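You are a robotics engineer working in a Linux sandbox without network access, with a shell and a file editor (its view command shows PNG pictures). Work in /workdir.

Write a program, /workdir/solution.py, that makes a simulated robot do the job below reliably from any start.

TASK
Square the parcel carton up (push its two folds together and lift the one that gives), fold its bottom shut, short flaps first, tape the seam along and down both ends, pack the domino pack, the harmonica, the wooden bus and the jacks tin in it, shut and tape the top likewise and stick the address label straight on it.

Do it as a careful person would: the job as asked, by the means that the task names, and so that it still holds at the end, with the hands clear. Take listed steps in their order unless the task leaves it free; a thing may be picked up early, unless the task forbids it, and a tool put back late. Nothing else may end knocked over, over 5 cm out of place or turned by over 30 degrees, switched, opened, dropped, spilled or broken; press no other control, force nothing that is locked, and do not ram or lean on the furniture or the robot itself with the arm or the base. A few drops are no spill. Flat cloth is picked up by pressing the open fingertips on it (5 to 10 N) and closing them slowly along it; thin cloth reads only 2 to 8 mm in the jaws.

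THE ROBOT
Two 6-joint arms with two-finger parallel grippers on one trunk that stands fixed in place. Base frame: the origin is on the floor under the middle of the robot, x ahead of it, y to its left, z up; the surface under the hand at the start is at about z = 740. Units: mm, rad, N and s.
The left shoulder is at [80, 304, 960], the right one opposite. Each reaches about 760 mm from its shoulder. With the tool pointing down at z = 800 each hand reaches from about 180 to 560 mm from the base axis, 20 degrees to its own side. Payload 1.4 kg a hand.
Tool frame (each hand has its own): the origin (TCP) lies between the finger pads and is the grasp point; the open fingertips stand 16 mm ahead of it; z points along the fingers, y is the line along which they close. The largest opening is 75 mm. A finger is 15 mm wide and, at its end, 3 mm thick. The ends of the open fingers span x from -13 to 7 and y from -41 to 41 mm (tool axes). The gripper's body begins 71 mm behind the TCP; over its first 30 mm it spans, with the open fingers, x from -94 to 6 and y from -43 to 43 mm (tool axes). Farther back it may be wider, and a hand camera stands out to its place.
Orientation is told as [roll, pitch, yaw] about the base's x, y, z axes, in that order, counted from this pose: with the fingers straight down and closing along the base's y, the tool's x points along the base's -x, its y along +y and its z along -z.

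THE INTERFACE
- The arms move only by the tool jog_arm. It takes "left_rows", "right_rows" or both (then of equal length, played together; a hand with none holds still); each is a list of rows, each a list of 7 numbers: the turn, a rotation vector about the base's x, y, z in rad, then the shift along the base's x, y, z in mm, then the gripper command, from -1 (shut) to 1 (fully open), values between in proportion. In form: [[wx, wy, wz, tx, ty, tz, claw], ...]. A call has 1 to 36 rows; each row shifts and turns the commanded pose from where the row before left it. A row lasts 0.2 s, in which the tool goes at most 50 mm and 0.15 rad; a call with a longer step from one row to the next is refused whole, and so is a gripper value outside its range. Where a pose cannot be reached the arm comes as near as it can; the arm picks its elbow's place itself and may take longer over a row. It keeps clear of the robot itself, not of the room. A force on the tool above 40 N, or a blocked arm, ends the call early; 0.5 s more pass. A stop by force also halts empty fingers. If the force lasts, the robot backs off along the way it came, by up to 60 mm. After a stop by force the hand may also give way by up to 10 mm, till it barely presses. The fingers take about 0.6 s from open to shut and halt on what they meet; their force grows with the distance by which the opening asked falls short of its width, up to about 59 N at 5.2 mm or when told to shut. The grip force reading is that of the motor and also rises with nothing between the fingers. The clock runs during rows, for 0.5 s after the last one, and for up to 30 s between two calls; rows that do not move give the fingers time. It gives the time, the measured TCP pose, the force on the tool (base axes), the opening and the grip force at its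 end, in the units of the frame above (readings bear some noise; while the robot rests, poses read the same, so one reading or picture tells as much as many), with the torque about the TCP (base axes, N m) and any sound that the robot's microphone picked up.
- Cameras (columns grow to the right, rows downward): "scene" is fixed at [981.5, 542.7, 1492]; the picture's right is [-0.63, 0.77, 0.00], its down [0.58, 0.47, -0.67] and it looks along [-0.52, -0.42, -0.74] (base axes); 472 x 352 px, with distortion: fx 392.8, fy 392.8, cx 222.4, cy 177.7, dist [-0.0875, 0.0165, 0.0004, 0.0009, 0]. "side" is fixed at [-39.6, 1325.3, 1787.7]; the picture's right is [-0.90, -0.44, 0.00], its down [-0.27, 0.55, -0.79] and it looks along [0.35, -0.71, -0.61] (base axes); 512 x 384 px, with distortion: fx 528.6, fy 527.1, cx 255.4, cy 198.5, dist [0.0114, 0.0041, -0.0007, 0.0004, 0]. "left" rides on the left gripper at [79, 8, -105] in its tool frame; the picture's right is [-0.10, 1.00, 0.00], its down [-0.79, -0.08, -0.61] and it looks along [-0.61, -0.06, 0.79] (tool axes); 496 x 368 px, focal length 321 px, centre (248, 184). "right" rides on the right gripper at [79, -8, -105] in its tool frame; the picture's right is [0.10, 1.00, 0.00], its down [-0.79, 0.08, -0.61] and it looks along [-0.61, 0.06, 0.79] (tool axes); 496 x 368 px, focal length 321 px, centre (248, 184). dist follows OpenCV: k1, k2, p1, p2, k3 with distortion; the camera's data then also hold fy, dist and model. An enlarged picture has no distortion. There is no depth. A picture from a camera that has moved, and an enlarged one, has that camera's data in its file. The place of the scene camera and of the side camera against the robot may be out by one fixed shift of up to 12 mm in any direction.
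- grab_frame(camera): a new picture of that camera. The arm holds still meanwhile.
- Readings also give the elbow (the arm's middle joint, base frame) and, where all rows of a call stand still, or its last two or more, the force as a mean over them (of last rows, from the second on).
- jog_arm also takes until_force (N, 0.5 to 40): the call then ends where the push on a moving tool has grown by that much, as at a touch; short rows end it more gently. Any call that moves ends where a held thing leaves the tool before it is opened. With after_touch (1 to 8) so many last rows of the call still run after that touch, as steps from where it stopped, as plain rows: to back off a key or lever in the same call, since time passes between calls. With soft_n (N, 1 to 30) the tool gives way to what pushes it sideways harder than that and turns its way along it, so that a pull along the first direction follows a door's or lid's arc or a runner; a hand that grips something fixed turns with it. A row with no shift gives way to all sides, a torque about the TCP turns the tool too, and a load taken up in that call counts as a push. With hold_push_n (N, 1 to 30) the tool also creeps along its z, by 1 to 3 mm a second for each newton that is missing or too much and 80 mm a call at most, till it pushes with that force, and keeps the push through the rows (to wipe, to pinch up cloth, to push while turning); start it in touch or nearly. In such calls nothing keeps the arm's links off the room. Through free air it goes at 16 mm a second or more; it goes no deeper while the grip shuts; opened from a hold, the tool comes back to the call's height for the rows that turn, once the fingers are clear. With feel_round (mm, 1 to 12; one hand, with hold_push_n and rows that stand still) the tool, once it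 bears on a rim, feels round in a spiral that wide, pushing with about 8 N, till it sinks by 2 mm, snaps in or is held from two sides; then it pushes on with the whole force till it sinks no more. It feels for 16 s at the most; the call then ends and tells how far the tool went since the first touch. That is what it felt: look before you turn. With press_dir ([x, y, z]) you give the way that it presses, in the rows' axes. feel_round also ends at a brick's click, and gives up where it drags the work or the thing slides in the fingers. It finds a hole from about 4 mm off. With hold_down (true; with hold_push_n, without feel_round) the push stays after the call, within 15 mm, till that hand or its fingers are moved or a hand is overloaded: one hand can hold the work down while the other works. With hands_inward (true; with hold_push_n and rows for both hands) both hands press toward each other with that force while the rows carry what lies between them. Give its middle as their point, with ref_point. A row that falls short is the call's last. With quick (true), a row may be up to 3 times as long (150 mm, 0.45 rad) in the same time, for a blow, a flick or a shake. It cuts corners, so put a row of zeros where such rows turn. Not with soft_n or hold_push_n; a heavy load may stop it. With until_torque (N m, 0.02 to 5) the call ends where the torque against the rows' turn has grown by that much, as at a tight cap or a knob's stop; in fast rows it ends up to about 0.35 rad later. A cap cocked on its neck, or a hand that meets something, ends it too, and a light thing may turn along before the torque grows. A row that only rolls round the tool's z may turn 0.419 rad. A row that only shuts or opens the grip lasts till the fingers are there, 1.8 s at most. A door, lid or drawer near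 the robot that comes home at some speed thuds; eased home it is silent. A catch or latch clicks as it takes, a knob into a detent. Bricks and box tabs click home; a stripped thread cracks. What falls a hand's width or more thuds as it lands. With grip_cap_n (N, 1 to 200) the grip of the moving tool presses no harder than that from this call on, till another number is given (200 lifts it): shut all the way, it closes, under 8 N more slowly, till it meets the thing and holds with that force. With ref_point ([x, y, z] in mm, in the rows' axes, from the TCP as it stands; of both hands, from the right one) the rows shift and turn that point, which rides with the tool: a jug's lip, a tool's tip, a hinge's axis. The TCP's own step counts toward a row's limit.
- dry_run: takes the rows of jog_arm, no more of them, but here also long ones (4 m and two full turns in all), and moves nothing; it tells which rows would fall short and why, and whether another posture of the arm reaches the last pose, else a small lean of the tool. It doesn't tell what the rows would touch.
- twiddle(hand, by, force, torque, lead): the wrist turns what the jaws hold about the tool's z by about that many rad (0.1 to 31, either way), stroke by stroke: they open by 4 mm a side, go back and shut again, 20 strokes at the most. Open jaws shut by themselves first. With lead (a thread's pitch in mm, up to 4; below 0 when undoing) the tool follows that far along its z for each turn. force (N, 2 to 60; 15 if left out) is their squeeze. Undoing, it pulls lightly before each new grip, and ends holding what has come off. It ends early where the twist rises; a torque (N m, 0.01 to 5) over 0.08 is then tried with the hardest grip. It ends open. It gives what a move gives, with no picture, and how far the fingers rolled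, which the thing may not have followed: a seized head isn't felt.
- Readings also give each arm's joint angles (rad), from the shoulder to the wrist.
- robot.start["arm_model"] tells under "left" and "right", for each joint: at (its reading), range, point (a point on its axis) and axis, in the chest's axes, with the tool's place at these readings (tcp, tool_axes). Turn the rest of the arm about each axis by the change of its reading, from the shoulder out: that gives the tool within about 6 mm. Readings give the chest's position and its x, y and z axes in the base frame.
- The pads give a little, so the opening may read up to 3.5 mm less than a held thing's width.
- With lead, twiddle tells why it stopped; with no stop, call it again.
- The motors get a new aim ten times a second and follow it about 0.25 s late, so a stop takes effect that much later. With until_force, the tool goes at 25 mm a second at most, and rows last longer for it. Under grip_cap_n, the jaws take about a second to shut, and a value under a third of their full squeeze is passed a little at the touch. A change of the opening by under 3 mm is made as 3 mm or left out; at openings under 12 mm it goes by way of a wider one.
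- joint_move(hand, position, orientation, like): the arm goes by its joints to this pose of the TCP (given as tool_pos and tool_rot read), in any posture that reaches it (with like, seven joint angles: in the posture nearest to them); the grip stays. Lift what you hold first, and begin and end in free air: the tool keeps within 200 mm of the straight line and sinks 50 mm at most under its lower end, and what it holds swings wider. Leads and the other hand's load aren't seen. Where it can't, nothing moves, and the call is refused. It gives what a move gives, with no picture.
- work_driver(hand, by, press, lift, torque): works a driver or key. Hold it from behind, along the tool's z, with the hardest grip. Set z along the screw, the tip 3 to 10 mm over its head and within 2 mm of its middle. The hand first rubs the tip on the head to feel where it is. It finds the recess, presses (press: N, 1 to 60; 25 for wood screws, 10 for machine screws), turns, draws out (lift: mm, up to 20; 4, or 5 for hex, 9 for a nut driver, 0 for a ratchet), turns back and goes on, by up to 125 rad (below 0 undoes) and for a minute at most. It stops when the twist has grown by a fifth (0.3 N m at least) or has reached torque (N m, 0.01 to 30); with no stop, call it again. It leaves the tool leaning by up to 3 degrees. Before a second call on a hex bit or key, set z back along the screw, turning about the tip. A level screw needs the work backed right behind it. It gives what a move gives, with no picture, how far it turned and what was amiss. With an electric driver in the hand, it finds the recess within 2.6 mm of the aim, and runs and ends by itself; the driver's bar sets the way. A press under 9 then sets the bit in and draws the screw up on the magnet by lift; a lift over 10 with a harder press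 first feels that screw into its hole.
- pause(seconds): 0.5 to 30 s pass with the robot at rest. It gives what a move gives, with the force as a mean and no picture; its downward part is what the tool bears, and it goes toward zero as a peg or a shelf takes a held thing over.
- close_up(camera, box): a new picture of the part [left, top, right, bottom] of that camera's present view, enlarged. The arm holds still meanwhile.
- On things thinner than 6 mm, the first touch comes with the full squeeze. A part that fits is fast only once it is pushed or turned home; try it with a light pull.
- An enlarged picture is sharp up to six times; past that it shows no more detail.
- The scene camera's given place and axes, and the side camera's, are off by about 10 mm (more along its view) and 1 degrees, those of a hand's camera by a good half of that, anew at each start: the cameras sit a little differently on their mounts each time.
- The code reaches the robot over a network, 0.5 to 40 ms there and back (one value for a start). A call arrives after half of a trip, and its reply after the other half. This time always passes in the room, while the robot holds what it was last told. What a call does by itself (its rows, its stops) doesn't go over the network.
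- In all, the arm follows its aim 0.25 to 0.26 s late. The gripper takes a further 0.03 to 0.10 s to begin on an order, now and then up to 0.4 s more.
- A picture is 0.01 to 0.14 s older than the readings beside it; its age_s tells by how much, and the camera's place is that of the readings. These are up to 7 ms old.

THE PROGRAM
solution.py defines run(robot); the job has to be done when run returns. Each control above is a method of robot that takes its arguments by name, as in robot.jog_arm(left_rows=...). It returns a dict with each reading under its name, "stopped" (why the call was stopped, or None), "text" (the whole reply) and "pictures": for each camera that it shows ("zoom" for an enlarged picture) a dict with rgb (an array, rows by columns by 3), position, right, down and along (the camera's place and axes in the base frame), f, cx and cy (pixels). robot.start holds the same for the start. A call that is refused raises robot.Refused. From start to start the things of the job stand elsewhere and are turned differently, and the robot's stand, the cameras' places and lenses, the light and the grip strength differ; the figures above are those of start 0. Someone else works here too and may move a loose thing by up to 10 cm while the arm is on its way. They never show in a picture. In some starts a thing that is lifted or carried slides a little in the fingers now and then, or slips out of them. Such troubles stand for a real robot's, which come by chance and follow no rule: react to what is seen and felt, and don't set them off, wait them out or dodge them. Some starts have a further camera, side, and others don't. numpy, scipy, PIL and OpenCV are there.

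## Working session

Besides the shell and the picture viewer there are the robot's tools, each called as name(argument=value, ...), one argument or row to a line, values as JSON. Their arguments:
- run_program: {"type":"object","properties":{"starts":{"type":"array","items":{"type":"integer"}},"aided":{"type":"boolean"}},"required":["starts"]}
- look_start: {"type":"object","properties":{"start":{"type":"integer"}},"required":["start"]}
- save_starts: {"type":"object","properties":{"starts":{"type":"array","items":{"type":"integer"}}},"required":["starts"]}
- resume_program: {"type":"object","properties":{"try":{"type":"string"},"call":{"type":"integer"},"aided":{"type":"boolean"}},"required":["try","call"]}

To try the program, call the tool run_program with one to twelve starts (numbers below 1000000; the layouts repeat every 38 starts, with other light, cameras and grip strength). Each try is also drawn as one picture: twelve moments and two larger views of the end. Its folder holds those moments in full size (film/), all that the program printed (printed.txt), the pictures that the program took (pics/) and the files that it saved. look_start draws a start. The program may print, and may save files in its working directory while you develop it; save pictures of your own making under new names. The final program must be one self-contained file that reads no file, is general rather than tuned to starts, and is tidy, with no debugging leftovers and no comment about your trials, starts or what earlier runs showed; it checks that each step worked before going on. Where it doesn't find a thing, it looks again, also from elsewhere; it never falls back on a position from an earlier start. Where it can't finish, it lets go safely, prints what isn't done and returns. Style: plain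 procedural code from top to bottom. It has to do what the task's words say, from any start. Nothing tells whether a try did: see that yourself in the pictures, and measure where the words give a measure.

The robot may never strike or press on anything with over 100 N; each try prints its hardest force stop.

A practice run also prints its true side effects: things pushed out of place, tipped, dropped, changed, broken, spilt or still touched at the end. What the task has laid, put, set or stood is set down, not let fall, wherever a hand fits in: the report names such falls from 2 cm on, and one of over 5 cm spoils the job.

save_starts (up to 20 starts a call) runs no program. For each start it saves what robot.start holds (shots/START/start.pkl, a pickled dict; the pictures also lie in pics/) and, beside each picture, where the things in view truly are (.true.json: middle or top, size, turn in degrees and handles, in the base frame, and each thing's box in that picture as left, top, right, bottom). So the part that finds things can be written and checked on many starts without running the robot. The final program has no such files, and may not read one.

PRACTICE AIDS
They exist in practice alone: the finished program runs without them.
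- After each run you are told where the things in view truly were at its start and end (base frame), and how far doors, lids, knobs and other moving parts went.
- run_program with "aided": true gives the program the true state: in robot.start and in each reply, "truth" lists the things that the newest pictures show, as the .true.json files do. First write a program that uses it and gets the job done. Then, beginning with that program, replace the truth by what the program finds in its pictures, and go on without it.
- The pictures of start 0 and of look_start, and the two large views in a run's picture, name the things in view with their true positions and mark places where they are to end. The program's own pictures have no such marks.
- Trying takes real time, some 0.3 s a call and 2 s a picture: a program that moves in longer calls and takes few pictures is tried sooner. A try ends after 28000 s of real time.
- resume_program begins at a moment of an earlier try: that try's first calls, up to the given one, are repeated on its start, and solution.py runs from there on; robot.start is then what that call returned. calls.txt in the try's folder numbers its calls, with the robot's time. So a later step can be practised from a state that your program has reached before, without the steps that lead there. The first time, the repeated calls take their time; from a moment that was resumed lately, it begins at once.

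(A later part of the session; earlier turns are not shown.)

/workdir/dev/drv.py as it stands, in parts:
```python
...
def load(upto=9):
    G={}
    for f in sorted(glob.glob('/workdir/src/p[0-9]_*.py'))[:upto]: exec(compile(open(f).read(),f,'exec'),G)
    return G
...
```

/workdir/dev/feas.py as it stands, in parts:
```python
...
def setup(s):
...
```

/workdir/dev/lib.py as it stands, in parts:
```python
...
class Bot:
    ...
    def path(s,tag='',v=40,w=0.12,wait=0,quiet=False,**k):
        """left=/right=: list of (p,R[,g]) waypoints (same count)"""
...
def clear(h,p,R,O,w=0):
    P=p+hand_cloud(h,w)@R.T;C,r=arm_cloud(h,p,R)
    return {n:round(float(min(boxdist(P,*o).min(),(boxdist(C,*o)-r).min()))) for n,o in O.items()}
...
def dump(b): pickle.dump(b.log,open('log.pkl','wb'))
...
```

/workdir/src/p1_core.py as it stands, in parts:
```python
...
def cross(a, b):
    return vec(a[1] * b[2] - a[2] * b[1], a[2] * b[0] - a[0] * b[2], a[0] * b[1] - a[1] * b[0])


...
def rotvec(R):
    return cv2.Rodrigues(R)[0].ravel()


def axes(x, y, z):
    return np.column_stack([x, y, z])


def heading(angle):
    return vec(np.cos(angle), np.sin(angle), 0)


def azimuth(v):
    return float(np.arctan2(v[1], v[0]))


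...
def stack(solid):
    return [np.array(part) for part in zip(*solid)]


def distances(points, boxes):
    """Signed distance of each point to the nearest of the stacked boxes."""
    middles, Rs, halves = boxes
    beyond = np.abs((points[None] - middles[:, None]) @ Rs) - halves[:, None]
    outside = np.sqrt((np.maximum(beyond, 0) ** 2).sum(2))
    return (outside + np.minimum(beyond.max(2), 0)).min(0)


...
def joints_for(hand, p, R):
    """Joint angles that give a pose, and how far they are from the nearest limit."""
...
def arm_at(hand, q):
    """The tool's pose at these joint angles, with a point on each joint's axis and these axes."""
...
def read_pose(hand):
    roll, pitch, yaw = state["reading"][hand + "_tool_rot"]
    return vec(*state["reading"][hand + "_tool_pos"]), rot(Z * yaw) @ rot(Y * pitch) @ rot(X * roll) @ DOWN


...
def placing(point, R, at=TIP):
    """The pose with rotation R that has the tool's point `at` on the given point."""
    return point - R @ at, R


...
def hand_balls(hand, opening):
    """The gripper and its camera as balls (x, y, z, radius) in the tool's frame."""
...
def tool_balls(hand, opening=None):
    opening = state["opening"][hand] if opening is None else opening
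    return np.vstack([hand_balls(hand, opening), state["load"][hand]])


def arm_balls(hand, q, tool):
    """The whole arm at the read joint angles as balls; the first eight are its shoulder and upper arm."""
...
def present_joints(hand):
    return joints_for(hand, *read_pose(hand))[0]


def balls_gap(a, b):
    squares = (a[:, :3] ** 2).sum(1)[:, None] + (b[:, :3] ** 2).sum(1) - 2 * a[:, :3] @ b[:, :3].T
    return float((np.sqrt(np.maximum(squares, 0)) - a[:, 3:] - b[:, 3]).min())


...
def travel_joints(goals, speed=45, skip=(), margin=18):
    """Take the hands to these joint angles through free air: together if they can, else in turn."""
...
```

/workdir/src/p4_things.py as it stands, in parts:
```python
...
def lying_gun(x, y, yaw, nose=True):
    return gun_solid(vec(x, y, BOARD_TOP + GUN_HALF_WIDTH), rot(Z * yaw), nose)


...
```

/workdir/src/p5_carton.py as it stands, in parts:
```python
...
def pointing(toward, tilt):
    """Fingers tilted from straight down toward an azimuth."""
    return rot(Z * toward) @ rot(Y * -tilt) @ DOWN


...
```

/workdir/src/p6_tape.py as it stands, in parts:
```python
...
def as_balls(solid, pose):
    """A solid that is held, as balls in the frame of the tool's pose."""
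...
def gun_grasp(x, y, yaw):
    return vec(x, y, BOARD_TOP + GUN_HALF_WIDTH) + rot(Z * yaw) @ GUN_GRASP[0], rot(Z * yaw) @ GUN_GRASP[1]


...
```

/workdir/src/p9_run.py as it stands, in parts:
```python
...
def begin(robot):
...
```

```bash
cd /workdir; export OMP_NUM_THREADS=1 OPENBLAS_NUM_THREADS=1; cat > /tmp/a.py <<'E'
import sys;sys.path.insert(0,'/workdir/dev')
from feas import *
np.set_printoptions(precision=2)
G,S,W,T=setup(30);globals().update(G)
inh=GUN_GRASP[1].T @ -GUN_GRASP[0], GUN_GRASP[1].T
state['load']['right']=as_balls(lying_gun(0,0,0),gun_grasp(0,0,0));state['opening']['right']=22
print(len(state['load']['right']))
def study(c,yaw):
    near=-heading(yaw);top=vec(*c,BOARD_TOP+76+91+1.75) if ONF else vec(*c,BOARD_TOP+94.5);across=cross(Z,near);wall=125
    def holding(ahead, aside, inward, height=0):
        R = pointing(azimuth(-near) - inward, 0.75)
        return placing(top + near * ahead + across * aside + Z * height, R, FINGER_EDGE)
    def rolling(ahead, height, slant):
        handle = near * np.sin(slant) + Z * np.cos(slant);gun_middle, turned = inh;at = gun_middle + turned @ ROLLER
        return placing(top + near * ahead + Z * height, axes(-handle, cross(handle, across), across) @ turned.T, at)
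    o=[]
    for r,l,w in (((-145,25,.45),(72,0,.6),75),((-145,-20,.3),(72,0,.6),75),((-140,-42,.25),(72,0,.6),75),((-125,0,.38),(72,0,.6),75),((-112,11,.6),(72,0,.6),75),((-75,11,.65),(72,0,.6,22),75),((-75,11,.65),(60,-50,.9,25),0),((-75,11,.65),(-20,-56,1.4),0),((50,11,.7),(-20,-56,1.4),0),((112,11,.9),(-20,-56,1.4),0),((125,-44,.92),(-20,-56,1.4),0),((125,-44,.62),(-20,-56,1.4),0),((150,-35,.8),(-20,-56,1.4),0)):
        q,m=joints_for('right',*rolling(*r));ql,ml=joints_for('left',*holding(*l));B=arm_balls('right',q,tool_balls('right'))
        o.append('%d/%d/%d'%(m*100,balls_gap(arm_balls('right',q,hand_balls('right',22)),arm_balls('left',ql,hand_balls('left',w))),(distances(B[14:,:3],stack(TRUNK))-B[14:,3]).min()))
    print(c,yaw,' '.join(o))
for ONF in(1,0):
  for c in((385,-95),(405,-95),(430,-95),(405,-35),(430,-35)):
    for yaw in(0,.1,.21,.3): study(c,yaw)
E
python /tmp/a.py
```

```text
68
(385, -95) 0 30/130/363 30/135/368 30/132/364 29/113/345 29/71/301 28/23/261 28/34/261 28/35/261 16/116/158 3/197/99 -4/212/40 1/167/82 -11/216/60
(385, -95) 0.1 45/130/371 43/120/378 43/116/374 44/113/354 44/71/307 44/23/268 44/34/268 44/35/268 41/116/166 31/197/103 5/212/44 36/167/88 14/216/60
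(385, -95) 0.21 31/104/379 14/86/380 14/85/375 32/106/360 42/71/313 41/23/274 41/34/274 41/35/274 37/116/175 27/197/108 25/212/52 37/167/94 9/216/62
(385, -95) 0.3 5/74/376 -27/48/373 -27/42/368 8/76/356 39/71/318 37/23/280 37/34/280 37/35/280 33/116/179 -15/197/113 -3/212/60 14/167/97 -19/216/65
(405, -95) 0 31/130/381 31/135/387 31/132/383 30/113/363 30/71/317 29/23/277 29/34/277 29/35/277 19/116/172 9/197/106 6/212/47 6/167/93 -2/216/64
(405, -95) 0.1 46/130/389 34/114/397 33/111/393 45/113/372 45/71/323 45/23/283 45/34/283 45/35/283 43/116/180 38/197/111 14/212/54 40/167/100 27/216/68
(405, -95) 0.21 21/96/396 -25/62/399 -25/56/395 23/99/380 42/71/329 41/23/289 41/34/289 41/35/289 37/116/190 28/197/118 26/212/63 37/167/111 25/216/75
(405, -95) 0.3 -26/66/394 -42/50/376 -42/44/372 -5/67/376 39/71/334 37/23/295 37/34/295 37/35/295 34/116/195 -3/197/127 8/212/71 20/167/114 -8/216/80
(430, -95) 0 32/130/403 32/135/411 32/131/408 31/113/386 31/71/338 30/23/297 30/34/297 30/35/297 22/116/190 15/197/117 8/212/63 11/167/110 5/216/74
(430, -95) 0.1 36/124/411 -4/96/420 -5/88/417 42/113/395 47/71/344 46/23/302 46/34/302 46/35/302 45/116/198 40/197/124 15/212/69 44/167/118 29/216/80
(430, -95) 0.21 -26/83/416 -43/66/404 -44/61/398 7/89/403 41/71/350 40/23/309 40/34/309 40/35/309 37/116/208 28/197/133 27/212/77 37/167/130 30/216/90
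(430, -95) 0.3 -43/67/398 -61/56/381 -61/49/375 -36/68/388 37/71/355 37/23/315 37/34/315 37/35/315 34/116/216 8/197/141 21/212/84 25/167/137 3/216/100
(405, -35) 0 12/130/381 10/135/387 10/132/383 10/113/363 12/71/317 10/23/277 10/34/277 10/35/277 -2/116/172 -5/197/106 -7/212/47 -17/167/93 -18/216/64
(405, -35) 0.1 24/130/389 23/135/397 23/132/393 22/113/372 23/71/323 22/23/283 22/34/283 22/35/283 12/116/180 6/197/111 4/212/54 0/167/100 -4/216/68
(405, -35) 0.21 37/130/396 -1/108/400 -2/99/395 39/113/380 39/71/329 38/23/289 38/34/289 38/35/289 33/116/190 28/197/118 12/212/63 27/167/111 22/216/75
(405, -35) 0.3 0/101/396 -39/79/380 -40/74/375 20/105/376 44/71/334 44/23/295 44/34/295 44/35/295 43/116/195 39/197/127 22/212/71 42/167/114 36/216/80
(430, -35) 0 13/130/403 12/135/411 11/132/408 11/113/386 14/71/338 12/23/297 12/34/297 12/35/297 1/116/190 0/196/117 -2/212/63 -12/167/110 -12/216/74
(430, -35) 0.1 26/130/411 9/129/420 8/121/417 25/113/395 25/71/344 24/23/302 24/34/302 24/35/302 15/116/198 11/197/124 10/212/69 4/167/118 2/216/80
(430, -35) 0.21 -1/120/418 -40/93/408 -40/86/403 19/113/403 41/71/350 40/23/309 40/34/309 40/35/309 37/116/208 34/197/133 16/212/77 33/167/130 28/216/90
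(430, -35) 0.3 -39/98/404 -58/80/384 -59/74/378 -32/92/393 44/71/355 43/23/315 43/34/315 43/35/315 42/116/216 37/197/141 27/212/84 41/167/137 37/216/100
(385, -95) 0 30/130/330 30/135/346 30/132/346 29/113/317 29/71/261 28/23/218 28/34/218 28/35/218 16/116/108 2/197/31 -57/212/-19 1/167/29 -28/216/-11
(385, -95) 0.1 45/130/336 45/135/352 45/132/352 44/113/323 44/71/267 44/23/224 44/34/224 44/35/224 37/116/115 7/197/38 -29/212/-9 10/167/37 -9/216/-2
(385, -95) 0.21 43/127/342 44/106/358 45/100/358 44/113/329 42/71/274 41/23/231 41/34/231 41/35/231 37/116/124 25/197/46 4/212/-7 28/167/49 15/216/5
(385, -95) 0.3 40/102/347 24/77/362 22/72/361 40/102/334 39/71/280 37/23/238 37/34/238 37/35/238 34/116/131 20/197/55 23/212/0 38/167/57 22/216/14
(405, -95) 0 31/130/348 31/135/365 31/132/365 30/113/336 30/71/279 29/23/235 29/34/235 29/35/235 19/116/123 2/197/44 -20/212/-7 4/167/45 -7/216/4
(405, -95) 0.1 46/130/354 46/135/371 46/129/371 45/113/342 45/71/286 45/23/241 45/34/241 45/35/241 42/116/130 8/197/50 -15/212/-5 15/167/53 -2/216/8
(405, -95) 0.21 43/127/360 37/100/377 35/95/377 44/113/348 42/71/292 41/23/249 41/34/249 41/35/249 37/116/138 27/197/58 7/212/5 33/167/63 18/216/19
(405, -95) 0.3 31/97/365 8/68/381 0/65/381 32/97/352 39/71/298 37/23/255 37/34/255 37/35/255 34/116/145 29/197/65 29/212/9 37/167/73 31/216/26
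(430, -95) 0 32/130/371 32/135/389 32/132/389 31/113/359 31/71/302 30/23/257 30/34/257 30/35/257 22/116/142 4/197/59 -20/212/6 10/167/65 -8/216/18
(430, -95) 0.1 46/130/377 46/131/395 42/124/395 46/113/365 47/71/308 46/23/264 46/34/264 46/35/264 45/116/148 11/197/65 -13/212/8 21/167/73 0/216/25
(430, -95) 0.21 43/121/383 2/88/401 -9/83/401 43/113/371 41/71/315 40/23/271 40/34/271 40/35/271 37/116/156 28/197/73 11/212/16 37/167/82 22/216/34
(430, -95) 0.3 15/85/388 -38/63/388 -41/62/384 17/87/376 38/71/321 37/23/278 37/34/278 37/35/278 34/116/164 28/197/79 28/212/27 37/167/91 35/216/43
(405, -35) 0 12/130/348 10/135/365 10/132/365 10/113/336 12/71/279 10/23/235 10/34/235 10/35/235 -2/116/123 -5/197/44 -18/212/-7 -17/167/45 -18/216/4
(405, -35) 0.1 24/130/354 23/135/371 23/132/371 22/113/342 23/71/286 22/23/241 22/34/241 22/35/241 12/116/130 3/197/50 -20/212/-5 0/167/53 -8/216/8
(405, -35) 0.21 39/130/360 39/135/377 39/132/377 39/113/348 39/71/292 38/23/249 38/34/249 38/35/249 33/116/138 8/197/58 -15/212/5 19/167/63 -3/216/19
(405, -35) 0.3 45/130/365 15/104/381 7/98/381 45/113/352 44/71/298 44/23/255 44/34/255 44/35/255 43/116/145 19/197/65 -3/212/9 31/167/73 8/216/26
(430, -35) 0 13/130/371 12/135/389 11/132/389 11/113/359 14/71/302 12/23/257 12/34/257 12/35/257 1/116/142 0/197/59 -14/212/6 -12/167/65 -12/216/18
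(430, -35) 0.1 26/130/377 25/135/395 25/132/395 25/113/365 25/71/308 24/23/264 24/34/264 24/35/264 15/116/148 7/197/65 -15/212/8 4/167/73 -5/216/25
(430, -35) 0.21 41/130/383 12/123/401 4/118/401 41/113/371 41/71/315 40/23/271 40/34/271 40/35/271 37/116/156 14/197/73 -8/212/16 27/167/82 1/216/34
(430, -35) 0.3 24/121/388 -35/94/391 -39/90/388 33/113/376 44/71/321 43/23/278 43/34/278 43/35/278 42/116/164 26/197/79 4/212/27 40/167/91 15/216/43
```

```bash
cd /workdir; export OMP_NUM_THREADS=1 OPENBLAS_NUM_THREADS=1; cat > /tmp/a.py <<'E'
import sys;sys.path.insert(0,'/workdir/dev')
from feas import *
np.set_printoptions(precision=2)
G,S,W,T=setup(30);globals().update(G)
def study(c,yaw,beta,ONF,far,full=False):
    Q=pointing(0,beta);inh=Q.T @ -GUN_GRASP[0], Q.T
    near=-heading(yaw);top=vec(*c,BOARD_TOP+76+91+1.75) if ONF else vec(*c,BOARD_TOP+94.5);across=cross(Z,near)
    def rolling(ahead, height, slant):
        handle = near * np.sin(slant) + Z * np.cos(slant);gun_middle, turned = inh;at = gun_middle + turned @ ROLLER
        return placing(top + near * ahead + Z * height, axes(-handle, cross(handle, across), across) @ turned.T, at)
    o=[];f=''
    for r in ((-140,-42,far),(-125,0,.42),(100,11,.85),(125,-44,.9),(125,-44,.62)):
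        q,m=joints_for('right',*rolling(*r));o.append(m);f+=str(q)
    if full:
        q,m=joints_for('right',*rolling(125,-44,.9));B=arm_balls('right',q,hand_balls('right',22));return np.array(o),round((distances(B[14:,:3],stack(TRUNK))-B[14:,3]).min()),q
    return min(o)
for far in(.25,.4):
 for ONF in(1,0):
  for cmin,ymin in((380,-130),(430,-130),(400,-35),(430,-35)):
    for beta in(.4,.5,.6,.7):
      b=max((study((cx,cy),yaw,beta,ONF,far),cx,cy,yaw) for cx in range(cmin,470,15) for cy in range(ymin,ymin+100,30) for yaw in np.arange(0,.5,.04))
      if beta in(.5,.6) or 1: print(far,ONF,cmin,ymin,beta,'%.2f'%b[0],b[1:3],'%.2f'%b[3],*study(b[1:3],b[3],beta,ONF,far,1)[:2])
E
timeout 500 python /tmp/a.py
```

```text
0.25 1 380 -130 0.4 0.22 (380, -100) 0.16 [0.29 0.35 0.25 0.22 0.3 ] 47
0.25 1 380 -130 0.5 0.27 (380, -100) 0.16 [0.29 0.45 0.35 0.27 0.4 ] 49
0.25 1 380 -130 0.6 0.27 (380, -100) 0.16 [0.27 0.49 0.47 0.27 0.5 ] 52
0.25 1 380 -130 0.7 0.19 (395, -130) 0.08 [0.23 0.46 0.47 0.19 0.53] 57
0.25 1 430 -130 0.4 0.17 (430, -130) 0.04 [0.17 0.36 0.31 0.2  0.33] 68
0.25 1 430 -130 0.5 0.16 (430, -130) 0.00 [0.31 0.46 0.41 0.16 0.41] 67
0.25 1 430 -130 0.6 0.19 (430, -130) 0.00 [0.26 0.44 0.37 0.19 0.36] 66
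0.25 1 430 -130 0.7 0.17 (430, -130) 0.00 [0.21 0.43 0.32 0.17 0.31] 67
0.25 1 400 -35 0.4 0.10 (400, -35) 0.20 [0.23 0.36 0.26 0.1  0.22] 62
0.25 1 400 -35 0.5 0.13 (400, -35) 0.20 [0.15 0.37 0.26 0.13 0.23] 64
0.25 1 400 -35 0.6 0.11 (400, -35) 0.16 [0.24 0.32 0.16 0.11 0.11] 60
0.25 1 400 -35 0.7 0.06 (400, -35) 0.16 [0.14 0.32 0.13 0.06 0.09] 63
0.25 1 430 -35 0.4 0.07 (430, -35) 0.12 [0.1  0.25 0.15 0.1  0.07] 74
0.25 1 430 -35 0.5 0.01 (430, -35) 0.08 [0.19 0.22 0.09 0.07 0.01] 71
0.25 1 430 -35 0.6 0.01 (430, -35) 0.08 [0.06 0.24 0.09 0.05 0.01] 72
0.25 1 430 -35 0.7 -0.07 (430, -35) 0.04 [ 0.11  0.2   0.01 -0.04 -0.07] 69
0.25 0 380 -130 0.4 0.23 (395, -100) 0.24 [0.24 0.33 0.23 0.24 0.3 ] 5
0.25 0 380 -130 0.5 0.24 (395, -130) 0.20 [0.26 0.42 0.27 0.24 0.39] 0
0.25 0 380 -130 0.6 0.24 (380, -100) 0.32 [0.24 0.49 0.27 0.24 0.44] 2
0.25 0 380 -130 0.7 0.22 (395, -130) 0.24 [0.27 0.52 0.28 0.22 0.43] 6
0.25 0 430 -130 0.4 0.19 (430, -130) 0.12 [0.22 0.34 0.23 0.19 0.29] 15
0.25 0 430 -130 0.5 0.12 (430, -130) 0.12 [0.27 0.44 0.31 0.12 0.37] 14
0.25 0 430 -130 0.6 0.16 (430, -130) 0.16 [0.17 0.53 0.36 0.16 0.41] 17
0.25 0 430 -130 0.7 0.12 (430, -130) 0.16 [0.2  0.56 0.37 0.12 0.39] 19
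0.25 0 400 -35 0.4 0.02 (400, -35) 0.32 [0.02 0.35 0.28 0.05 0.31] 12
0.25 0 400 -35 0.5 0.01 (400, -35) 0.32 [0.07 0.45 0.29 0.01 0.33] 13
0.25 0 400 -35 0.6 -0.01 (400, -35) 0.32 [ 0.1   0.54  0.28 -0.01  0.32] 15
0.25 0 400 -35 0.7 -0.01 (445, -5) 0.12 [ 0.02  0.23  0.08 -0.01  0.01] 23
0.25 0 430 -35 0.4 0.00 (430, 25) 0.20 [0.09 0.18 0.1  0.01 0.  ] 22
0.25 0 430 -35 0.5 -0.02 (430, 25) 0.20 [-0.02  0.21  0.12 -0.01  0.03] 20
0.25 0 430 -35 0.6 -0.02 (460, -5) 0.08 [-0.    0.19  0.07  0.01 -0.02] 32
0.25 0 430 -35 0.7 -0.01 (445, -5) 0.12 [ 0.02  0.23  0.08 -0.01  0.01] 23
0.4 1 380 -130 0.4 0.26 (455, -100) 0.12 [0.26 0.27 0.31 0.26 0.33] 89
0.4 1 380 -130 0.5 0.29 (455, -130) 0.08 [0.34 0.29 0.36 0.3  0.4 ] 87
0.4 1 380 -130 0.6 0.34 (395, -100) 0.20 [0.48 0.38 0.4  0.34 0.47] 61
0.4 1 380 -130 0.7 0.35 (410, -130) 0.12 [0.47 0.37 0.49 0.35 0.5 ] 64
0.4 1 430 -130 0.4 0.25 (430, -70) 0.20 [0.35 0.35 0.31 0.25 0.33] 80
0.4 1 430 -130 0.5 0.29 (430, -100) 0.16 [0.42 0.34 0.35 0.29 0.39] 77
0.4 1 430 -130 0.6 0.30 (430, -130) 0.12 [0.4  0.3  0.4  0.35 0.46] 75
0.4 1 430 -130 0.7 0.31 (430, -130) 0.12 [0.41 0.31 0.51 0.34 0.57] 75
0.4 1 400 -35 0.4 0.26 (400, -35) 0.32 [0.35 0.33 0.28 0.26 0.31] 74
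0.4 1 400 -35 0.5 0.27 (400, -35) 0.32 [0.38 0.34 0.38 0.27 0.41] 74
0.4 1 400 -35 0.6 0.27 (400, -35) 0.32 [0.39 0.33 0.5  0.27 0.52] 75
0.4 1 400 -35 0.7 0.28 (400, -35) 0.32 [0.4  0.31 0.55 0.28 0.55] 77
0.4 1 430 -35 0.4 0.21 (430, -35) 0.24 [0.26 0.28 0.38 0.21 0.37] 83
0.4 1 430 -35 0.5 0.22 (430, -35) 0.24 [0.27 0.27 0.44 0.22 0.43] 84
0.4 1 430 -35 0.6 0.23 (430, -35) 0.24 [0.27 0.25 0.41 0.23 0.4 ] 85
0.4 1 430 -35 0.7 0.23 (430, -35) 0.20 [0.37 0.33 0.28 0.23 0.26] 82
0.4 0 380 -130 0.4 0.26 (395, -100) 0.28 [0.33 0.33 0.26 0.31 0.33] 7
0.4 0 380 -130 0.5 0.31 (380, -70) 0.40 [0.42 0.38 0.31 0.32 0.39] 11
0.4 0 380 -130 0.6 0.32 (425, -100) 0.32 [0.38 0.32 0.35 0.35 0.45] 27
0.4 0 380 -130 0.7 0.33 (425, -130) 0.28 [0.43 0.36 0.38 0.33 0.51] 23
0.4 0 430 -130 0.4 0.25 (430, -130) 0.20 [0.33 0.29 0.25 0.29 0.32] 22
0.4 0 430 -130 0.5 0.29 (430, -130) 0.20 [0.43 0.39 0.29 0.3  0.38] 20
0.4 0 430 -130 0.6 0.33 (430, -130) 0.24 [0.43 0.36 0.35 0.33 0.45] 23
0.4 0 430 -130 0.7 0.34 (430, -130) 0.28 [0.41 0.34 0.41 0.34 0.52] 26
0.4 0 400 -35 0.4 0.21 (415, -35) 0.36 [0.31 0.34 0.24 0.21 0.29] 30
0.4 0 400 -35 0.5 0.27 (400, -35) 0.44 [0.32 0.32 0.29 0.27 0.37] 26
0.4 0 400 -35 0.6 0.28 (400, -35) 0.48 [0.29 0.28 0.35 0.33 0.44] 30
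0.4 0 400 -35 0.7 0.28 (400, -35) 0.48 [0.37 0.34 0.42 0.28 0.52] 28
0.4 0 430 -35 0.4 0.17 (430, -35) 0.32 [0.27 0.34 0.26 0.17 0.3 ] 38
0.4 0 430 -35 0.5 0.18 (430, -35) 0.36 [0.18 0.29 0.32 0.22 0.38] 40
0.4 0 430 -35 0.6 0.15 (430, -35) 0.36 [0.27 0.35 0.42 0.15 0.47] 37
0.4 0 430 -35 0.7 0.19 (430, -35) 0.40 [0.2  0.27 0.46 0.19 0.52] 39
```

```bash
cd /workdir; export OMP_NUM_THREADS=1 OPENBLAS_NUM_THREADS=1; cat > /tmp/a.py <<'E'
import sys;sys.path.insert(0,'/workdir/dev')
from feas import *
import feas
np.set_printoptions(precision=2)
def one(a):
    s,x,dy=a
    G,S,W,T=setup(s);o=f"{s} {S['board'][:2]} x={x} dy={dy}"
    S['flat']=G['vec'](x,S['board'][1]+dy,0);S['solids']['carton']=G['flat_solid'](*S['flat'])
    for k in G['ITEMS']: S['solids'].pop(k,None)
    for f in('lift_fold','see_carton','stand_up'):
        W.clear()
        try: G[f]()
        except RuntimeError as e: o+=' FAIL '+f+str(e);break
        if f!='see_carton': o+=' | '+' '.join(f'{k} {v:.0f}{w}' for k,(v,w) in W.items() if k!='rows')
    return o
from multiprocessing import Pool
for o in Pool(2).imap(one,[(14,x,dy) for x in(351,370,390,410) for dy in(0,20)]+[(s,x,0) for s in(29,21,36) for x in(400,420)]+[(33,541,0),(33,500,0),(27,496,0),(32,463,0)]): print(o,flush=True)
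E
timeout 500 python /tmp/a.py; grep -n "robot's body" -r runs/0[0-8]*/printed.txt | head -5 | cut -c1-300
```

```text
14 [351.  45.] x=351 dy=0 FAIL lift_foldthere is no free way for the left and the right hand
14 [351.  45.] x=351 dy=20 FAIL lift_foldthere is no free way for the left and the right hand
14 [351.  45.] x=370 dy=0 FAIL lift_foldthere is no free way for the left and the right hand
14 [351.  45.] x=370 dy=20 FAIL lift_foldthere is no free way for the left and the right hand
14 [351.  45.] x=390 dy=0 FAIL lift_foldthere is no free way for the left and the right hand
14 [351.  45.] x=390 dy=20 FAIL lift_foldthere is no free way for the left and the right hand
14 [351.  45.] x=410 dy=0 | gap 40 ik 15r3 trunk 3l room -13r:gun | gap 199 ik 21l3 trunk 39r room 71r:beyon
14 [351.  45.] x=410 dy=20 | gap 39 ik 15r3 trunk 3l room -9r:gun | gap 181 ik 20l3 trunk 39r room 71r:beyon
29 [401. -73.] x=400 dy=0 FAIL lift_foldthere is no free way for the left and the right hand
29 [401. -73.] x=420 dy=0 | gap 45 ik 12r3 trunk 10l room 2r:gun FAIL see_cartonthere is no free way for the left and the right hand
21 [410.  84.] x=400 dy=0 FAIL lift_foldthere is no free way for the left and the right hand
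21 [410.  84.] x=420 dy=0 | gap 39 ik 17r3 trunk 10l room 3r:gun | gap 171 ik 19l3 trunk 48r room 128r:beyon
36 [418. -73.] x=400 dy=0 FAIL lift_foldthere is no free way for the left and the right hand
36 [418. -73.] x=420 dy=0 | gap 45 ik 5l3 trunk 10l room 7r:gun FAIL see_cartonthere is no free way for the left and the right hand
33 [541.  23.] x=541 dy=0 | gap 47 ik 26r3 trunk 123l room 8r:gun | gap 192 ik 24l3 trunk 148r room 184r:gun
33 [541.  23.] x=500 dy=0 | gap 44 ik 26r3 trunk 84l room 33r:gun | gap 190 ik 24l3 trunk 112r room 192r:gun
27 [ 496. -107.] x=496 dy=0 | gap 48 ik 29r3 trunk 82l room 8r:gun | gap 193 ik 23r2 trunk 109r room 182r:gun
32 [463.  96.] x=463 dy=0 | gap 42 ik 21r3 trunk 47l room 4r:gun | gap 181 ik 21l5 trunk 83r room 179r:beyon
runs/004_start1/printed.txt:26:    ! left hand out of reach, approached as far as the arm can: row 6 (row 6: the arm would meet the robot's body; short by 18.0 mm and 0.07 rad)
runs/004_start1/printed.txt:29:    ! left hand out of reach, approached as far as the arm can: row 1 (row 1: the arm would meet the robot's body; short by 39.0 mm and 0.052 rad)
runs/012_start8/printed.txt:5:    ! right hand out of reach, approached as far as the arm can: row 9 (row 9: the arm would meet the robot's body; short by 43.0 mm and
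runs/037_start30/printed.txt:2:    ! right hand out of reach, approached as far as the arm can: row 5 (row 5: the arm would meet the robot's body; short by 13.0 mm and
```

```bash
cd /workdir; cat > solution.py <<'E'
import sys;sys.path.insert(0,'/workdir/dev')
from drv import *
import re
G=load();globals().update(G)
def run(robot):
    begin(robot);L=open('log.txt','w')
    def test(h,poses):
        q=present_joints(h);p,R=read_pose(h);rows=[]
        q1=joints_for(h,*poses[0])[0]
        for p1,R1 in [arm_at(h,q+(q1-q)*f)[:2] for f in(.25,.5,.75)]+poses:
            rows.append([*rotvec(R1@R.T),*(p1-p),-1]);p,R=p1,R1
        t=robot.dry_run(**{h+'_rows':np.array(rows).tolist()})['text'];m=re.search(r'row (\d+)',t)
        k=int(m[1])-4 if m and 'short' in t else None
        if k is None: return 'all ok '+t[:80]
        q=joints_for(h,*poses[k])[0];B=arm_balls(h,q,hand_balls(h,0));d=distances(B[14:,:3],stack(TRUNK))-B[14:,3]
        return f'first short {poses[k][0]} trunk {d.min():.0f} ball {B[14+d.argmin()]} '+t[t.find('('):][:90]
    for y in(-40,60,160):
      for pitch in(.65,.55):
        print('pin',y,pitch,test('left',[placing(vec(x-121-12,y,749),rot(Y*-pitch)@rot(Z*-SQUARE)@DOWN) for x in range(460,330,-8)]),file=L)
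    for y in(-140,-290):
      for pitch in(.45,.7):
        print('shovel',y,pitch,test('right',[placing(vec(x-121+25,y,749),rot(X*.7)@rot(Y*-pitch)@DOWN,vec(0,-37,16)) for x in range(460,330,-8)]),file=L)
    inh=GUN_GRASP[1].T @ -GUN_GRASP[0], GUN_GRASP[1].T
    for cy,yaw in((-100,.28),(-35,.37)):
        near=-heading(yaw);across=cross(Z,near);handle = near * np.sin(.9) + Z * np.cos(.9)
        print('tape',cy,test('right',[placing(vec(x,cy,843.5-44)+near*125,axes(-handle, cross(handle, across), across) @ inh[1].T,inh[0]+inh[1]@ROLLER) for x in range(470,350,-8)]),file=L)
    for z in(760,820,880,940):
        print('down',z,test('left',[placing(vec(x,100,z),DOWN) for x in range(330,150,-8)]),file=L)
E
```

```text
(no output)
```

run_program(
  starts=[14],
  aided=true,
)

```text
start 14: the program ran to its end; ended at 1 s after 16 calls; force stops 0; side effects: none; picture: runs/085_start14/film.png
truly, at the start (base frame, mm): parcel carton middle [353.0, 120.0, 751.0], turned -91.0 degrees; domino pack middle [242.0, 479.0, 763.0], turned -151.0 degrees; parcel carton inside top [313.0, 121.0, 827.0], turned -91.0 degrees; harmonica middle [219.0, 308.0, 759.0], turned -77.0 degrees; wooden bus middle [288.0, -402.0, 764.0], turned 35.0 degrees; jacks tin middle [335.0, 373.0, 763.0], turned -4.0 degrees; address label middle [426.0, 354.0, 824.0], turned -91.0 degrees; parcel carton back bottom flap middle [266.0, -28.0, 760.0], turned to 0.0 degrees (shut 90.0, open 0.0); parcel carton back wall middle [349.0, -30.0, 760.0], turned to 178.0 degrees (shut 90.0, open 0.0); packing board middle [351.0, 45.0, 744.0], turned -91.0 degrees; parcel carton front bottom flap middle [269.0, 122.0, 751.0], turned to 0.0 degrees (shut 90.0, open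 0.0); parcel carton left bottom flap middle [274.0, 157.0, 757.0], turned to 0.0 degrees (shut 90.0, open 0.0); parcel carton left wall middle [354.0, 155.0, 757.0], turned to 2.0 degrees (shut 90.0, open 0.0); parcel carton back top flap middle [433.0, -32.0, 760.0], turned to 0.0 degrees (shut 90.0, open 0.0); label feeder middle [459.0, 353.0, 786.0], turned -91.0 degrees; parcel carton front top flap middle [437.0, 118.0, 751.0], turned to 0.0 degrees (shut 90.0, open 0.0)
truly, at the end (base frame, mm): parcel carton middle [353.0, 120.0, 751.0], turned -91.0 degrees; domino pack middle [242.0, 479.0, 763.0], turned -151.0 degrees; parcel carton inside top [313.0, 121.0, 827.0], turned -91.0 degrees; harmonica middle [219.0, 308.0, 759.0], turned -77.0 degrees; wooden bus middle [288.0, -402.0, 764.0], turned 35.0 degrees; jacks tin middle [335.0, 373.0, 763.0], turned -4.0 degrees; address label middle [426.0, 354.0, 824.0], turned -91.0 degrees; parcel carton back bottom flap middle [266.0, -28.0, 760.0], turned to 0.0 degrees (shut 90.0, open 0.0); parcel carton back wall middle [349.0, -30.0, 760.0], turned to 178.0 degrees (shut 90.0, open 0.0); packing board middle [351.0, 45.0, 744.0], turned -91.0 degrees; parcel carton front bottom flap middle [269.0, 122.0, 751.0], turned to 0.0 degrees (shut 90.0, open 0.0); parcel carton left bottom flap middle [274.0, 157.0, 757.0], turned to 0.0 degrees (shut 90.0, open 0.0); parcel carton left wall middle [354.0, 155.0, 757.0], turned to 2.0 degrees (shut 90.0, open 0.0); parcel carton back top flap middle [433.0, -32.0, 760.0], turned to 0.0 degrees (shut 90.0, open 0.0); label feeder middle [459.0, 353.0, 786.0], turned -91.0 degrees; parcel carton front top flap middle [437.0, 118.0, 751.0], turned to 0.0 degrees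 (shut 90.0, open 0.0)
truly, parts that move: parcel carton back bottom flap turns from 90 (shut) to 0 (open) degrees: 0 at the start, 0 to 0 on the way, 0 at the end; parcel carton back wall turns from 90 (shut) to 0 (open) degrees: 178 at the start, 178 to 178 on the way, 178 at the end; parcel carton front bottom flap turns from 90 (shut) to 0 (open) degrees: 0 at the start, 0 to 0 on the way, 0 at the end; parcel carton left bottom flap turns from 90 (shut) to 0 (open) degrees: 0 at the start, 0 to 0 on the way, 0 at the end; parcel carton left wall turns from 90 (shut) to 0 (open) degrees: 2 at the start, 2 to 2 on the way, 2 at the end; parcel carton back top flap turns from 90 (shut) to 0 (open) degrees: 0 at the start, 0 to 0 on the way, 0 at the end; parcel carton front top flap turns from 90 (shut) to 0 (open) degrees: 0 at the start, 0 to 0 on the way, 0 at the end
```

```bash
cd /workdir; cat runs/085*/log.txt
```

```text
pin -40 0.65 first short [197.3 -40.  761.7] trunk -52 ball [ 97.5 -84.  893.1  30. ] (row 2: the arm would meet the other arm; short by 73.0 mm and 0.297 rad; no clear posture
pin -40 0.55 first short [198.6 -40.  762.6] trunk -42 ball [112.4 -84.  903.3  30. ] (row 2: the arm would meet the other arm; short by 69.0 mm and 0.279 rad; no clear posture
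pin 60 0.65 first short [197.3  60.  761.7] trunk -52 ball [ 97.5  16.  893.1  30. ] (row 2: the arm would meet the other arm; short by 17.0 mm and 0.087 rad; no clear posture
pin 60 0.55 first short [198.6  60.  762.6] trunk -42 ball [112.4  16.  903.3  30. ] (row 2: the arm would meet the other arm; short by 9.0 mm and 0.052 rad; no clear posture 
pin 160 0.65 first short [189.3 160.  761.7] trunk -52 ball [ 89.5 116.  893.1  30. ] (row 3: the arm would meet the other arm; short by 30.0 mm and 0.209 rad; no clear posture
pin 160 0.55 first short [190.6 160.  762.6] trunk -42 ball [104.4 116.  903.3  30. ] (row 3: the arm would meet the other arm; short by 24.0 mm and 0.175 rad; no clear posture
shovel -140 0.45 first short [ 301.  -121.   783.9] trunk 26 ball [ 168.7 -173.2  833.4   23. ] (row 11: the arm would meet the robot's body; short by 9.0 mm and 0.0 rad; no clear postur
shovel -140 0.7 first short [ 313.7 -119.6  782.2] trunk 43 ball [ 167.8 -149.3  805.1   23. ] (row 9: the arm would meet the robot's body; short by 8.0 mm and 0.0 rad; no clear posture
shovel -290 0.45 first short [ 301.  -271.   783.9] trunk 26 ball [ 168.7 -323.2  833.4   23. ] (row 11: the arm would meet the robot's body; short by 9.0 mm and 0.0 rad; no clear postur
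shovel -290 0.7 first short [ 313.7 -269.6  782.2] trunk 43 ball [ 167.8 -299.3  805.1   23. ] (row 9: the arm would meet the robot's body; short by 8.0 mm and 0.0 rad; no clear posture
tape -100 first short [ 193.7 -166.1  943.8] trunk 36 ball [ 168.  -248.1  938.    13. ] (row 8: the arm would meet the robot's body; short by 5.0 mm and 0.0 rad; no clear posture
tape -35 first short [ 120.7 -122.8  943.8] trunk -4 ball [ 123.6 -211.9  923.8   13. ] (row 18: the arm would meet the robot's body; short by 7.0 mm and 0.0 rad; no clear postur
down 760 first short [330. 100. 776.] trunk 94 ball [242. 108. 898.  23.] (row 4: the arm would meet the other arm; short by 54.0 mm and 0.0 rad; no clear posture r
down 820 first short [154. 100. 836.] trunk 20 ball [ 66. 108. 958.  23.] (row 3: the arm would meet the other arm; short by 12.0 mm and 0.0 rad; no clear posture r
down 880 first short [154. 100. 896.] trunk 23 ball [149.5  98.5 881.    1.5] (row 3: the arm would meet the other arm; short by 8.0 mm and 0.0 rad; no clear posture re
down 940 first short [330. 100. 956.] trunk 178 ball [ 242.  108. 1078.   23.] (row 4: the arm would meet the other arm; short by 52.0 mm and 0.0 rad; no clear posture r
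```

```bash
cd /workdir; cat > solution.py <<'E'
import sys;sys.path.insert(0,'/workdir/dev')
from drv import *
import re
G=load();globals().update(G)
def run(robot):
    begin(robot);out=[];rng=np.random.default_rng(1)
    travel_joints({'left':vec(-1.2,0.2,1.2,1.3,1.57,0),'right':vec(0,0.2,1.4,1.3,1.57,0)})
    h='right';q0=present_joints(h);t0=time.time()
    while len(out)<500:
        R=rot(Z*rng.uniform(-1.8,1.8))@rot(Y*rng.uniform(-1.2,.3))@rot(X*rng.uniform(-.5,1.3))@DOWN@rot(Z*rng.uniform(-1.6,1.6))
        y=rng.uniform(-430,100);z=rng.uniform(760,1000);poses=[(vec(x,y,z),R) for x in range(380,90,-10)]
        poses=[P for P in poses if joints_for(h,*P)[1]>.05]
        if len(poses)<15 or np.abs(np.diff([P[0][0] for P in poses])).max()>10 or poses[0][0][0]<330: continue
        p,R=read_pose(h);rows=[];q1=joints_for(h,*poses[0])[0]
        for p1,R1 in [arm_at(h,q0+(q1-q0)*f)[:2] for f in(.25,.5,.75)]+poses:
            rows.append([*rotvec(R1@R.T),*(p1-p),-1]);p,R=p1,R1
        try: t=robot.dry_run(right_rows=np.array(rows).tolist())['text']
        except robot.Refused: continue
        out.append((poses,t))
    pickle.dump(out,open('dry.pkl','wb'))
E
```

```text
(no output)
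```

run_program(
  starts=[14],
  aided=true,
)

```text
start 14: the program ran to its end; ended at 28 s after 501 calls; force stops 0; side effects: none; picture: runs/086_start14/film.png
truly, at the start (base frame, mm): parcel carton middle [353.0, 120.0, 751.0], turned -91.0 degrees; domino pack middle [242.0, 479.0, 763.0], turned -151.0 degrees; parcel carton inside top [313.0, 121.0, 827.0], turned -91.0 degrees; harmonica middle [219.0, 308.0, 759.0], turned -77.0 degrees; wooden bus middle [288.0, -402.0, 764.0], turned 35.0 degrees; jacks tin middle [335.0, 373.0, 763.0], turned -4.0 degrees; address label middle [426.0, 354.0, 824.0], turned -91.0 degrees; parcel carton back bottom flap middle [266.0, -28.0, 760.0], turned to 0.0 degrees (shut 90.0, open 0.0); parcel carton back wall middle [349.0, -30.0, 760.0], turned to 178.0 degrees (shut 90.0, open 0.0); packing board middle [351.0, 45.0, 744.0], turned -91.0 degrees; parcel carton front bottom flap middle [269.0, 122.0, 751.0], turned to 0.0 degrees (shut 90.0, open 0.0); parcel carton left bottom flap middle [274.0, 157.0, 757.0], turned to 0.0 degrees (shut 90.0, open 0.0); parcel carton left wall middle [354.0, 155.0, 757.0], turned to 2.0 degrees (shut 90.0, open 0.0); parcel carton back top flap middle [433.0, -32.0, 760.0], turned to 0.0 degrees (shut 90.0, open 0.0); label feeder middle [459.0, 353.0, 786.0], turned -91.0 degrees; parcel carton front top flap middle [437.0, 118.0, 751.0], turned to 0.0 degrees (shut 90.0, open 0.0)
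truly, at the end (base frame, mm): parcel carton middle [353.0, 120.0, 751.0], turned -91.0 degrees; domino pack middle [242.0, 479.0, 763.0], turned -151.0 degrees; parcel carton inside top [313.0, 121.0, 827.0], turned -91.0 degrees; harmonica middle [219.0, 308.0, 759.0], turned -77.0 degrees; wooden bus middle [288.0, -402.0, 764.0], turned 35.0 degrees; jacks tin middle [335.0, 373.0, 763.0], turned -4.0 degrees; address label middle [426.0, 354.0, 824.0], turned -91.0 degrees; red tape gun middle [328.0, -255.0, 778.0], turned 1.0 degrees; teal painting shirt middle [331.0, 629.0, 772.0], its own corners (two of the hem, then the upper outer ends) [[246.0, 615.0, 742.0], [323.0, 633.0, 741.0], [379.0, 531.0, 741.0], [274.0, 703.0, 741.0]], the middle of its top edge [421.0, 602.0, 742.0], 20% lying open; parcel carton right top flap middle [428.0, -67.0, 753.0], turned to -0.0 degrees (shut 90.0, open 0.0); parcel carton back top flap middle [433.0, -32.0, 760.0], turned to 0.0 degrees (shut 90.0, open 0.0); parcel carton back wall middle [349.0, -30.0, 760.0], turned to 178.0 degrees (shut 90.0, open 0.0); parcel carton back bottom flap middle [266.0, -28.0, 760.0], turned to 0.0 degrees (shut 90.0, open 0.0); packing board middle [351.0, 45.0, 744.0], turned -91.0 degrees
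truly, parts that move: parcel carton back bottom flap turns from 90 (shut) to 0 (open) degrees: 0 at the start, 0 to 0 on the way, 0 at the end; parcel carton back wall turns from 90 (shut) to 0 (open) degrees: 178 at the start, 178 to 178 on the way, 178 at the end; parcel carton front bottom flap turns from 90 (shut) to 0 (open) degrees: 0 at the start, 0 to 0 on the way, 0 at the end; parcel carton left bottom flap turns from 90 (shut) to 0 (open) degrees: 0 at the start, 0 to 0 on the way, 0 at the end; parcel carton left wall turns from 90 (shut) to 0 (open) degrees: 2 at the start, 2 to 2 on the way, 2 at the end; parcel carton back top flap turns from 90 (shut) to 0 (open) degrees: 0 at the start, 0 to 0 on the way, 0 at the end; parcel carton front top flap turns from 90 (shut) to 0 (open) degrees: 0 at the start, 0 to 0 on the way, 0 at the end; parcel carton right top flap turns from 90 (shut) to 0 (open) degrees: -0 at the start, -0 to -0 on the way, -0 at the end
```

```bash
cd /workdir; export OMP_NUM_THREADS=1 OPENBLAS_NUM_THREADS=1; cat > /tmp/a.py <<'E'
import sys;sys.path.insert(0,'/workdir/dev')
from feas import *
import re,collections
G,S,W,T=setup(14);globals().update(G)
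D=pickle.load(open('runs/086_start14/dry.pkl','rb'));C=collections.Counter();K=[];OK=[]
for poses,t in D:
    m=re.search(r'\(row (\d+): ([^;]*); short by ([\d.]+) mm and ([\d.]+)',t)
    if not m: C['ok']+=1;OK.append(poses[-1]);continue
    k=int(m[1])-4;C[m[2]+str(k>0)]+=1
    if k>0 and 'body' in m[2]:
        p,R=poses[k];K.append((p+X*float(m[3]),R,float(m[3]),float(m[4])))
print(C)
pickle.dump((K,OK),open('/tmp/K.pkl','wb'))
hb=hand_balls('right',0);rows=[]
for p,R,s,a in K:
    q=joints_for('right',p,R)[0];B=arm_balls('right',q,hb);d=distances(B[14:,:3],stack(TRUNK))-B[14:,3];i=14+d.argmin()
    j=14+(B[14:,0]-B[14:,3]).argmin()
    rows.append((d.min(),balls_gap(B[17:],B[:8]),balls_gap(B[14:17],B[:2]),B[j,0]-B[j,3],*B[j,1:],s,a))
rows=np.array(rows);rows=rows[np.argsort(rows[:,5])]
for r in rows[::len(rows)//45]: print(r)
E
python /tmp/a.py
```

```text
Counter({"the arm would meet the robot's bodyTrue": 358, 'ok': 142})
[  52.3  168.5  161.6  153.9 -100.6  739.1   23.     4.     0. ]
[  46.    94.7  108.9  116.7 -448.6  776.7   23.     6.     0. ]
[  57.7  124.9  145.4  154.3 -412.8  803.    23.     6.     0. ]
[  44.4   94.5  161.9  156.4 -253.5  815.2   23.     9.     0. ]
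[  37.7  146.   145.3  154.6 -106.4  824.8   23.    10.     0. ]
[  33.    91.2  228.1  155.2 -374.3  837.4   23.    12.     0. ]
[ 74.2 216.3 245.7 198.2 -24.4 842.   13.    8.    0. ]
[  -1.9   55.1  187.1   94.8 -521.   852.2   30.     5.     0. ]
[ 29.7 179.6 217.7 154.7 -75.3 855.2  23.    9.    0. ]
[  26.8  116.8  124.4  151.8 -139.7  863.3   23.    10.     0. ]
[  27.1   56.4  201.   152.1 -311.3  866.6   23.     4.     0. ]
[  54.9   83.5  116.4  179.9 -212.9  871.3   13.    12.     0. ]
[-47.4 177.1 291.5  47.3 -14.2 879.4  23.    9.    0. ]
[  -7.8   37.8   71.6   75.7 -395.2  884.5   23.     7.     0. ]
[ -41.5   35.4  125.3   83.5 -209.8  888.2   23.    10.     0. ]
[ -44.7   64.5   99.7   46.1 -106.9  893.3   23.    13.     0. ]
[  46.5  127.4  179.   171.5 -109.8  896.6   23.     5.     0. ]
[ -32.    29.5  170.1   93.  -218.8  900.9   23.     5.     0. ]
[  39.9   83.8  190.   164.9 -125.4  904.6   13.     5.     0. ]
[-28.2 177.8 198.4  74.  -27.  909.8  23.   11.    0. ]
[ -24.6   47.9   84.6   26.7 -123.9  913.4   23.    13.     0. ]
[-21.7 101.1 162.4  27.8 -81.4 916.3  23.    4.    0. ]
[ -0.2 120.  159.  124.5 -95.2 918.2  23.    5.    0. ]
[-17.7 175.9 177.9  64.7 -41.7 920.3  23.   11.    0. ]
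[  21.    51.2   88.3  109.  -442.3  925.    13.    11.     0. ]
[ 19.8 229.3 350.7 142.6  88.5 928.7  23.    5.    0. ]
[ -4.8 189.1 225.5  92.1   5.3 933.2  23.    4.    0. ]
[  -2.6   -4.   140.1  104.5 -334.   935.2   23.    13.     0. ]
[   6.8   -1.   130.   116.7 -315.   940.9   23.     4.     0. ]
[  60.9   64.7  149.1  179.1 -255.8  946.    13.     7.     0. ]
[  10.3   -2.3  132.    87.5 -363.7  948.3   23.     5.     0. ]
[  19.6   -0.6  133.2  116.3 -328.2  955.1   23.    12.     0. ]
[  20.    61.7  152.8   71.2 -162.4  958.    23.     6.     0. ]
[  22.8   -7.5  133.    95.6 -258.9  960.8   23.     9.     0. ]
[  29.1   54.6  148.9   83.4 -175.1  967.1   23.     4.     0. ]
[  45.4   65.7  104.6  150.3 -180.1  970.6   23.     4.     0. ]
[  39.5   -1.2  137.8  111.9 -282.3  976.7   23.    12.     0. ]
[  35.1   19.3   99.    71.7 -451.8  982.6   23.     6.     0. ]
[  28.4   54.4  159.8   73.4 -160.3  989.    23.    12.     0. ]
[  8.7 147.  344.2  92.9  90.8 994.   30.    8.    0. ]
[  48.3  100.3  241.8  147.7 -120.7 1000.2   23.     5.     0. ]
[  62.7  164.1  253.8  -31.6  -18.  1004.    23.    11.     0. ]
[  17.9    9.2   81.2   37.7 -419.4 1012.5   23.     9.     0. ]
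[ -23.1   -6.    62.9   60.5 -138.7 1021.8   13.    10.     0. ]
[   5.1    6.3   45.   102.  -195.9 1028.8   23.    11.     0. ]
[  98.8   -6.5  158.6  101.2 -323.6 1036.8   23.     9.     0. ]
[ -16.3   -5.6  152.6   49.2 -368.5 1047.1   23.     7.     0. ]
[  21.5   36.9  147.8   27.6 -180.9 1055.1   23.     4.     0. ]
[ -32.7   -9.7   52.1   92.3 -345.8 1065.9   32.     9.     0. ]
[  53.3  -14.4  155.8   59.9 -319.1 1090.7   23.     6.     0. ]
[  42.3   34.2  216.7  -12.1  -27.1 1112.5   30.    12.     0. ]
[  63.7   -1.1  141.5   65.3 -243.  1191.4   32.    12.     0. ]
```

```bash
cd /workdir; export OMP_NUM_THREADS=1 OPENBLAS_NUM_THREADS=1; cat > /tmp/a.py <<'E'
import sys;sys.path.insert(0,'/workdir/dev')
from feas import *
G,S,W,T=setup(14);globals().update(G)
K,OK=pickle.load(open('/tmp/K.pkl','rb'));hb=hand_balls('right',0)
def pts(p,R):
    q=joints_for('right',p,R)[0];B=arm_balls('right',q,hb);P=arm_at('right',q)[2]
    return np.array([p+R@vec(88,-8,-122),p,p+R@vec(-44,0,-80),P[4],P[3],P[2],p+R@vec(0,0,-80)]),balls_gap(B[17:],B[:8])
F=[pts(p,R) for p,R,_,_ in K];F=np.array([f for f,g in F if g>15]);FO=np.array([pts(p,R)[0] for p,R in OK]);print(len(F))
im=np.full((900,1000,3),255,'u1');cols=[(0,0,255),(0,160,0),(255,0,0),(0,0,0),(200,0,200),(0,200,200),(128,128,128)]
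for k in range(6):
    ox,oy=(k%3)*333,(k//3)*450
    for g in range(0,301,50): cv2.line(im,(ox+30+g,oy),(ox+30+g,oy+440),(230,230,230),1)
    for g in range(700,1101,50): cv2.line(im,(ox,oy+1130-g),(ox+330,oy+1130-g),(230,230,230),1);cv2.putText(im,str(g),(ox,oy+1130-g),0,.3,(0,0,0))
    cv2.putText(im,['cam','tcp','palm','wrist5','wrist4','elbow'][k],(ox+100,oy+15),0,.5,(0,0,0))
    for A,c in((F,(0,0,255)),(FO,(0,160,0))):
        for f in A:
            x,y,z=f[k]
            if -30<x<300 and 690<z<1130: cv2.circle(im,(int(ox+30+x),int(oy+1130-z)),2,c if y>-380 else (255,0,0),-1)
cv2.imwrite('v/a.png',im)
E
python /tmp/a.py
```

```text
258
```

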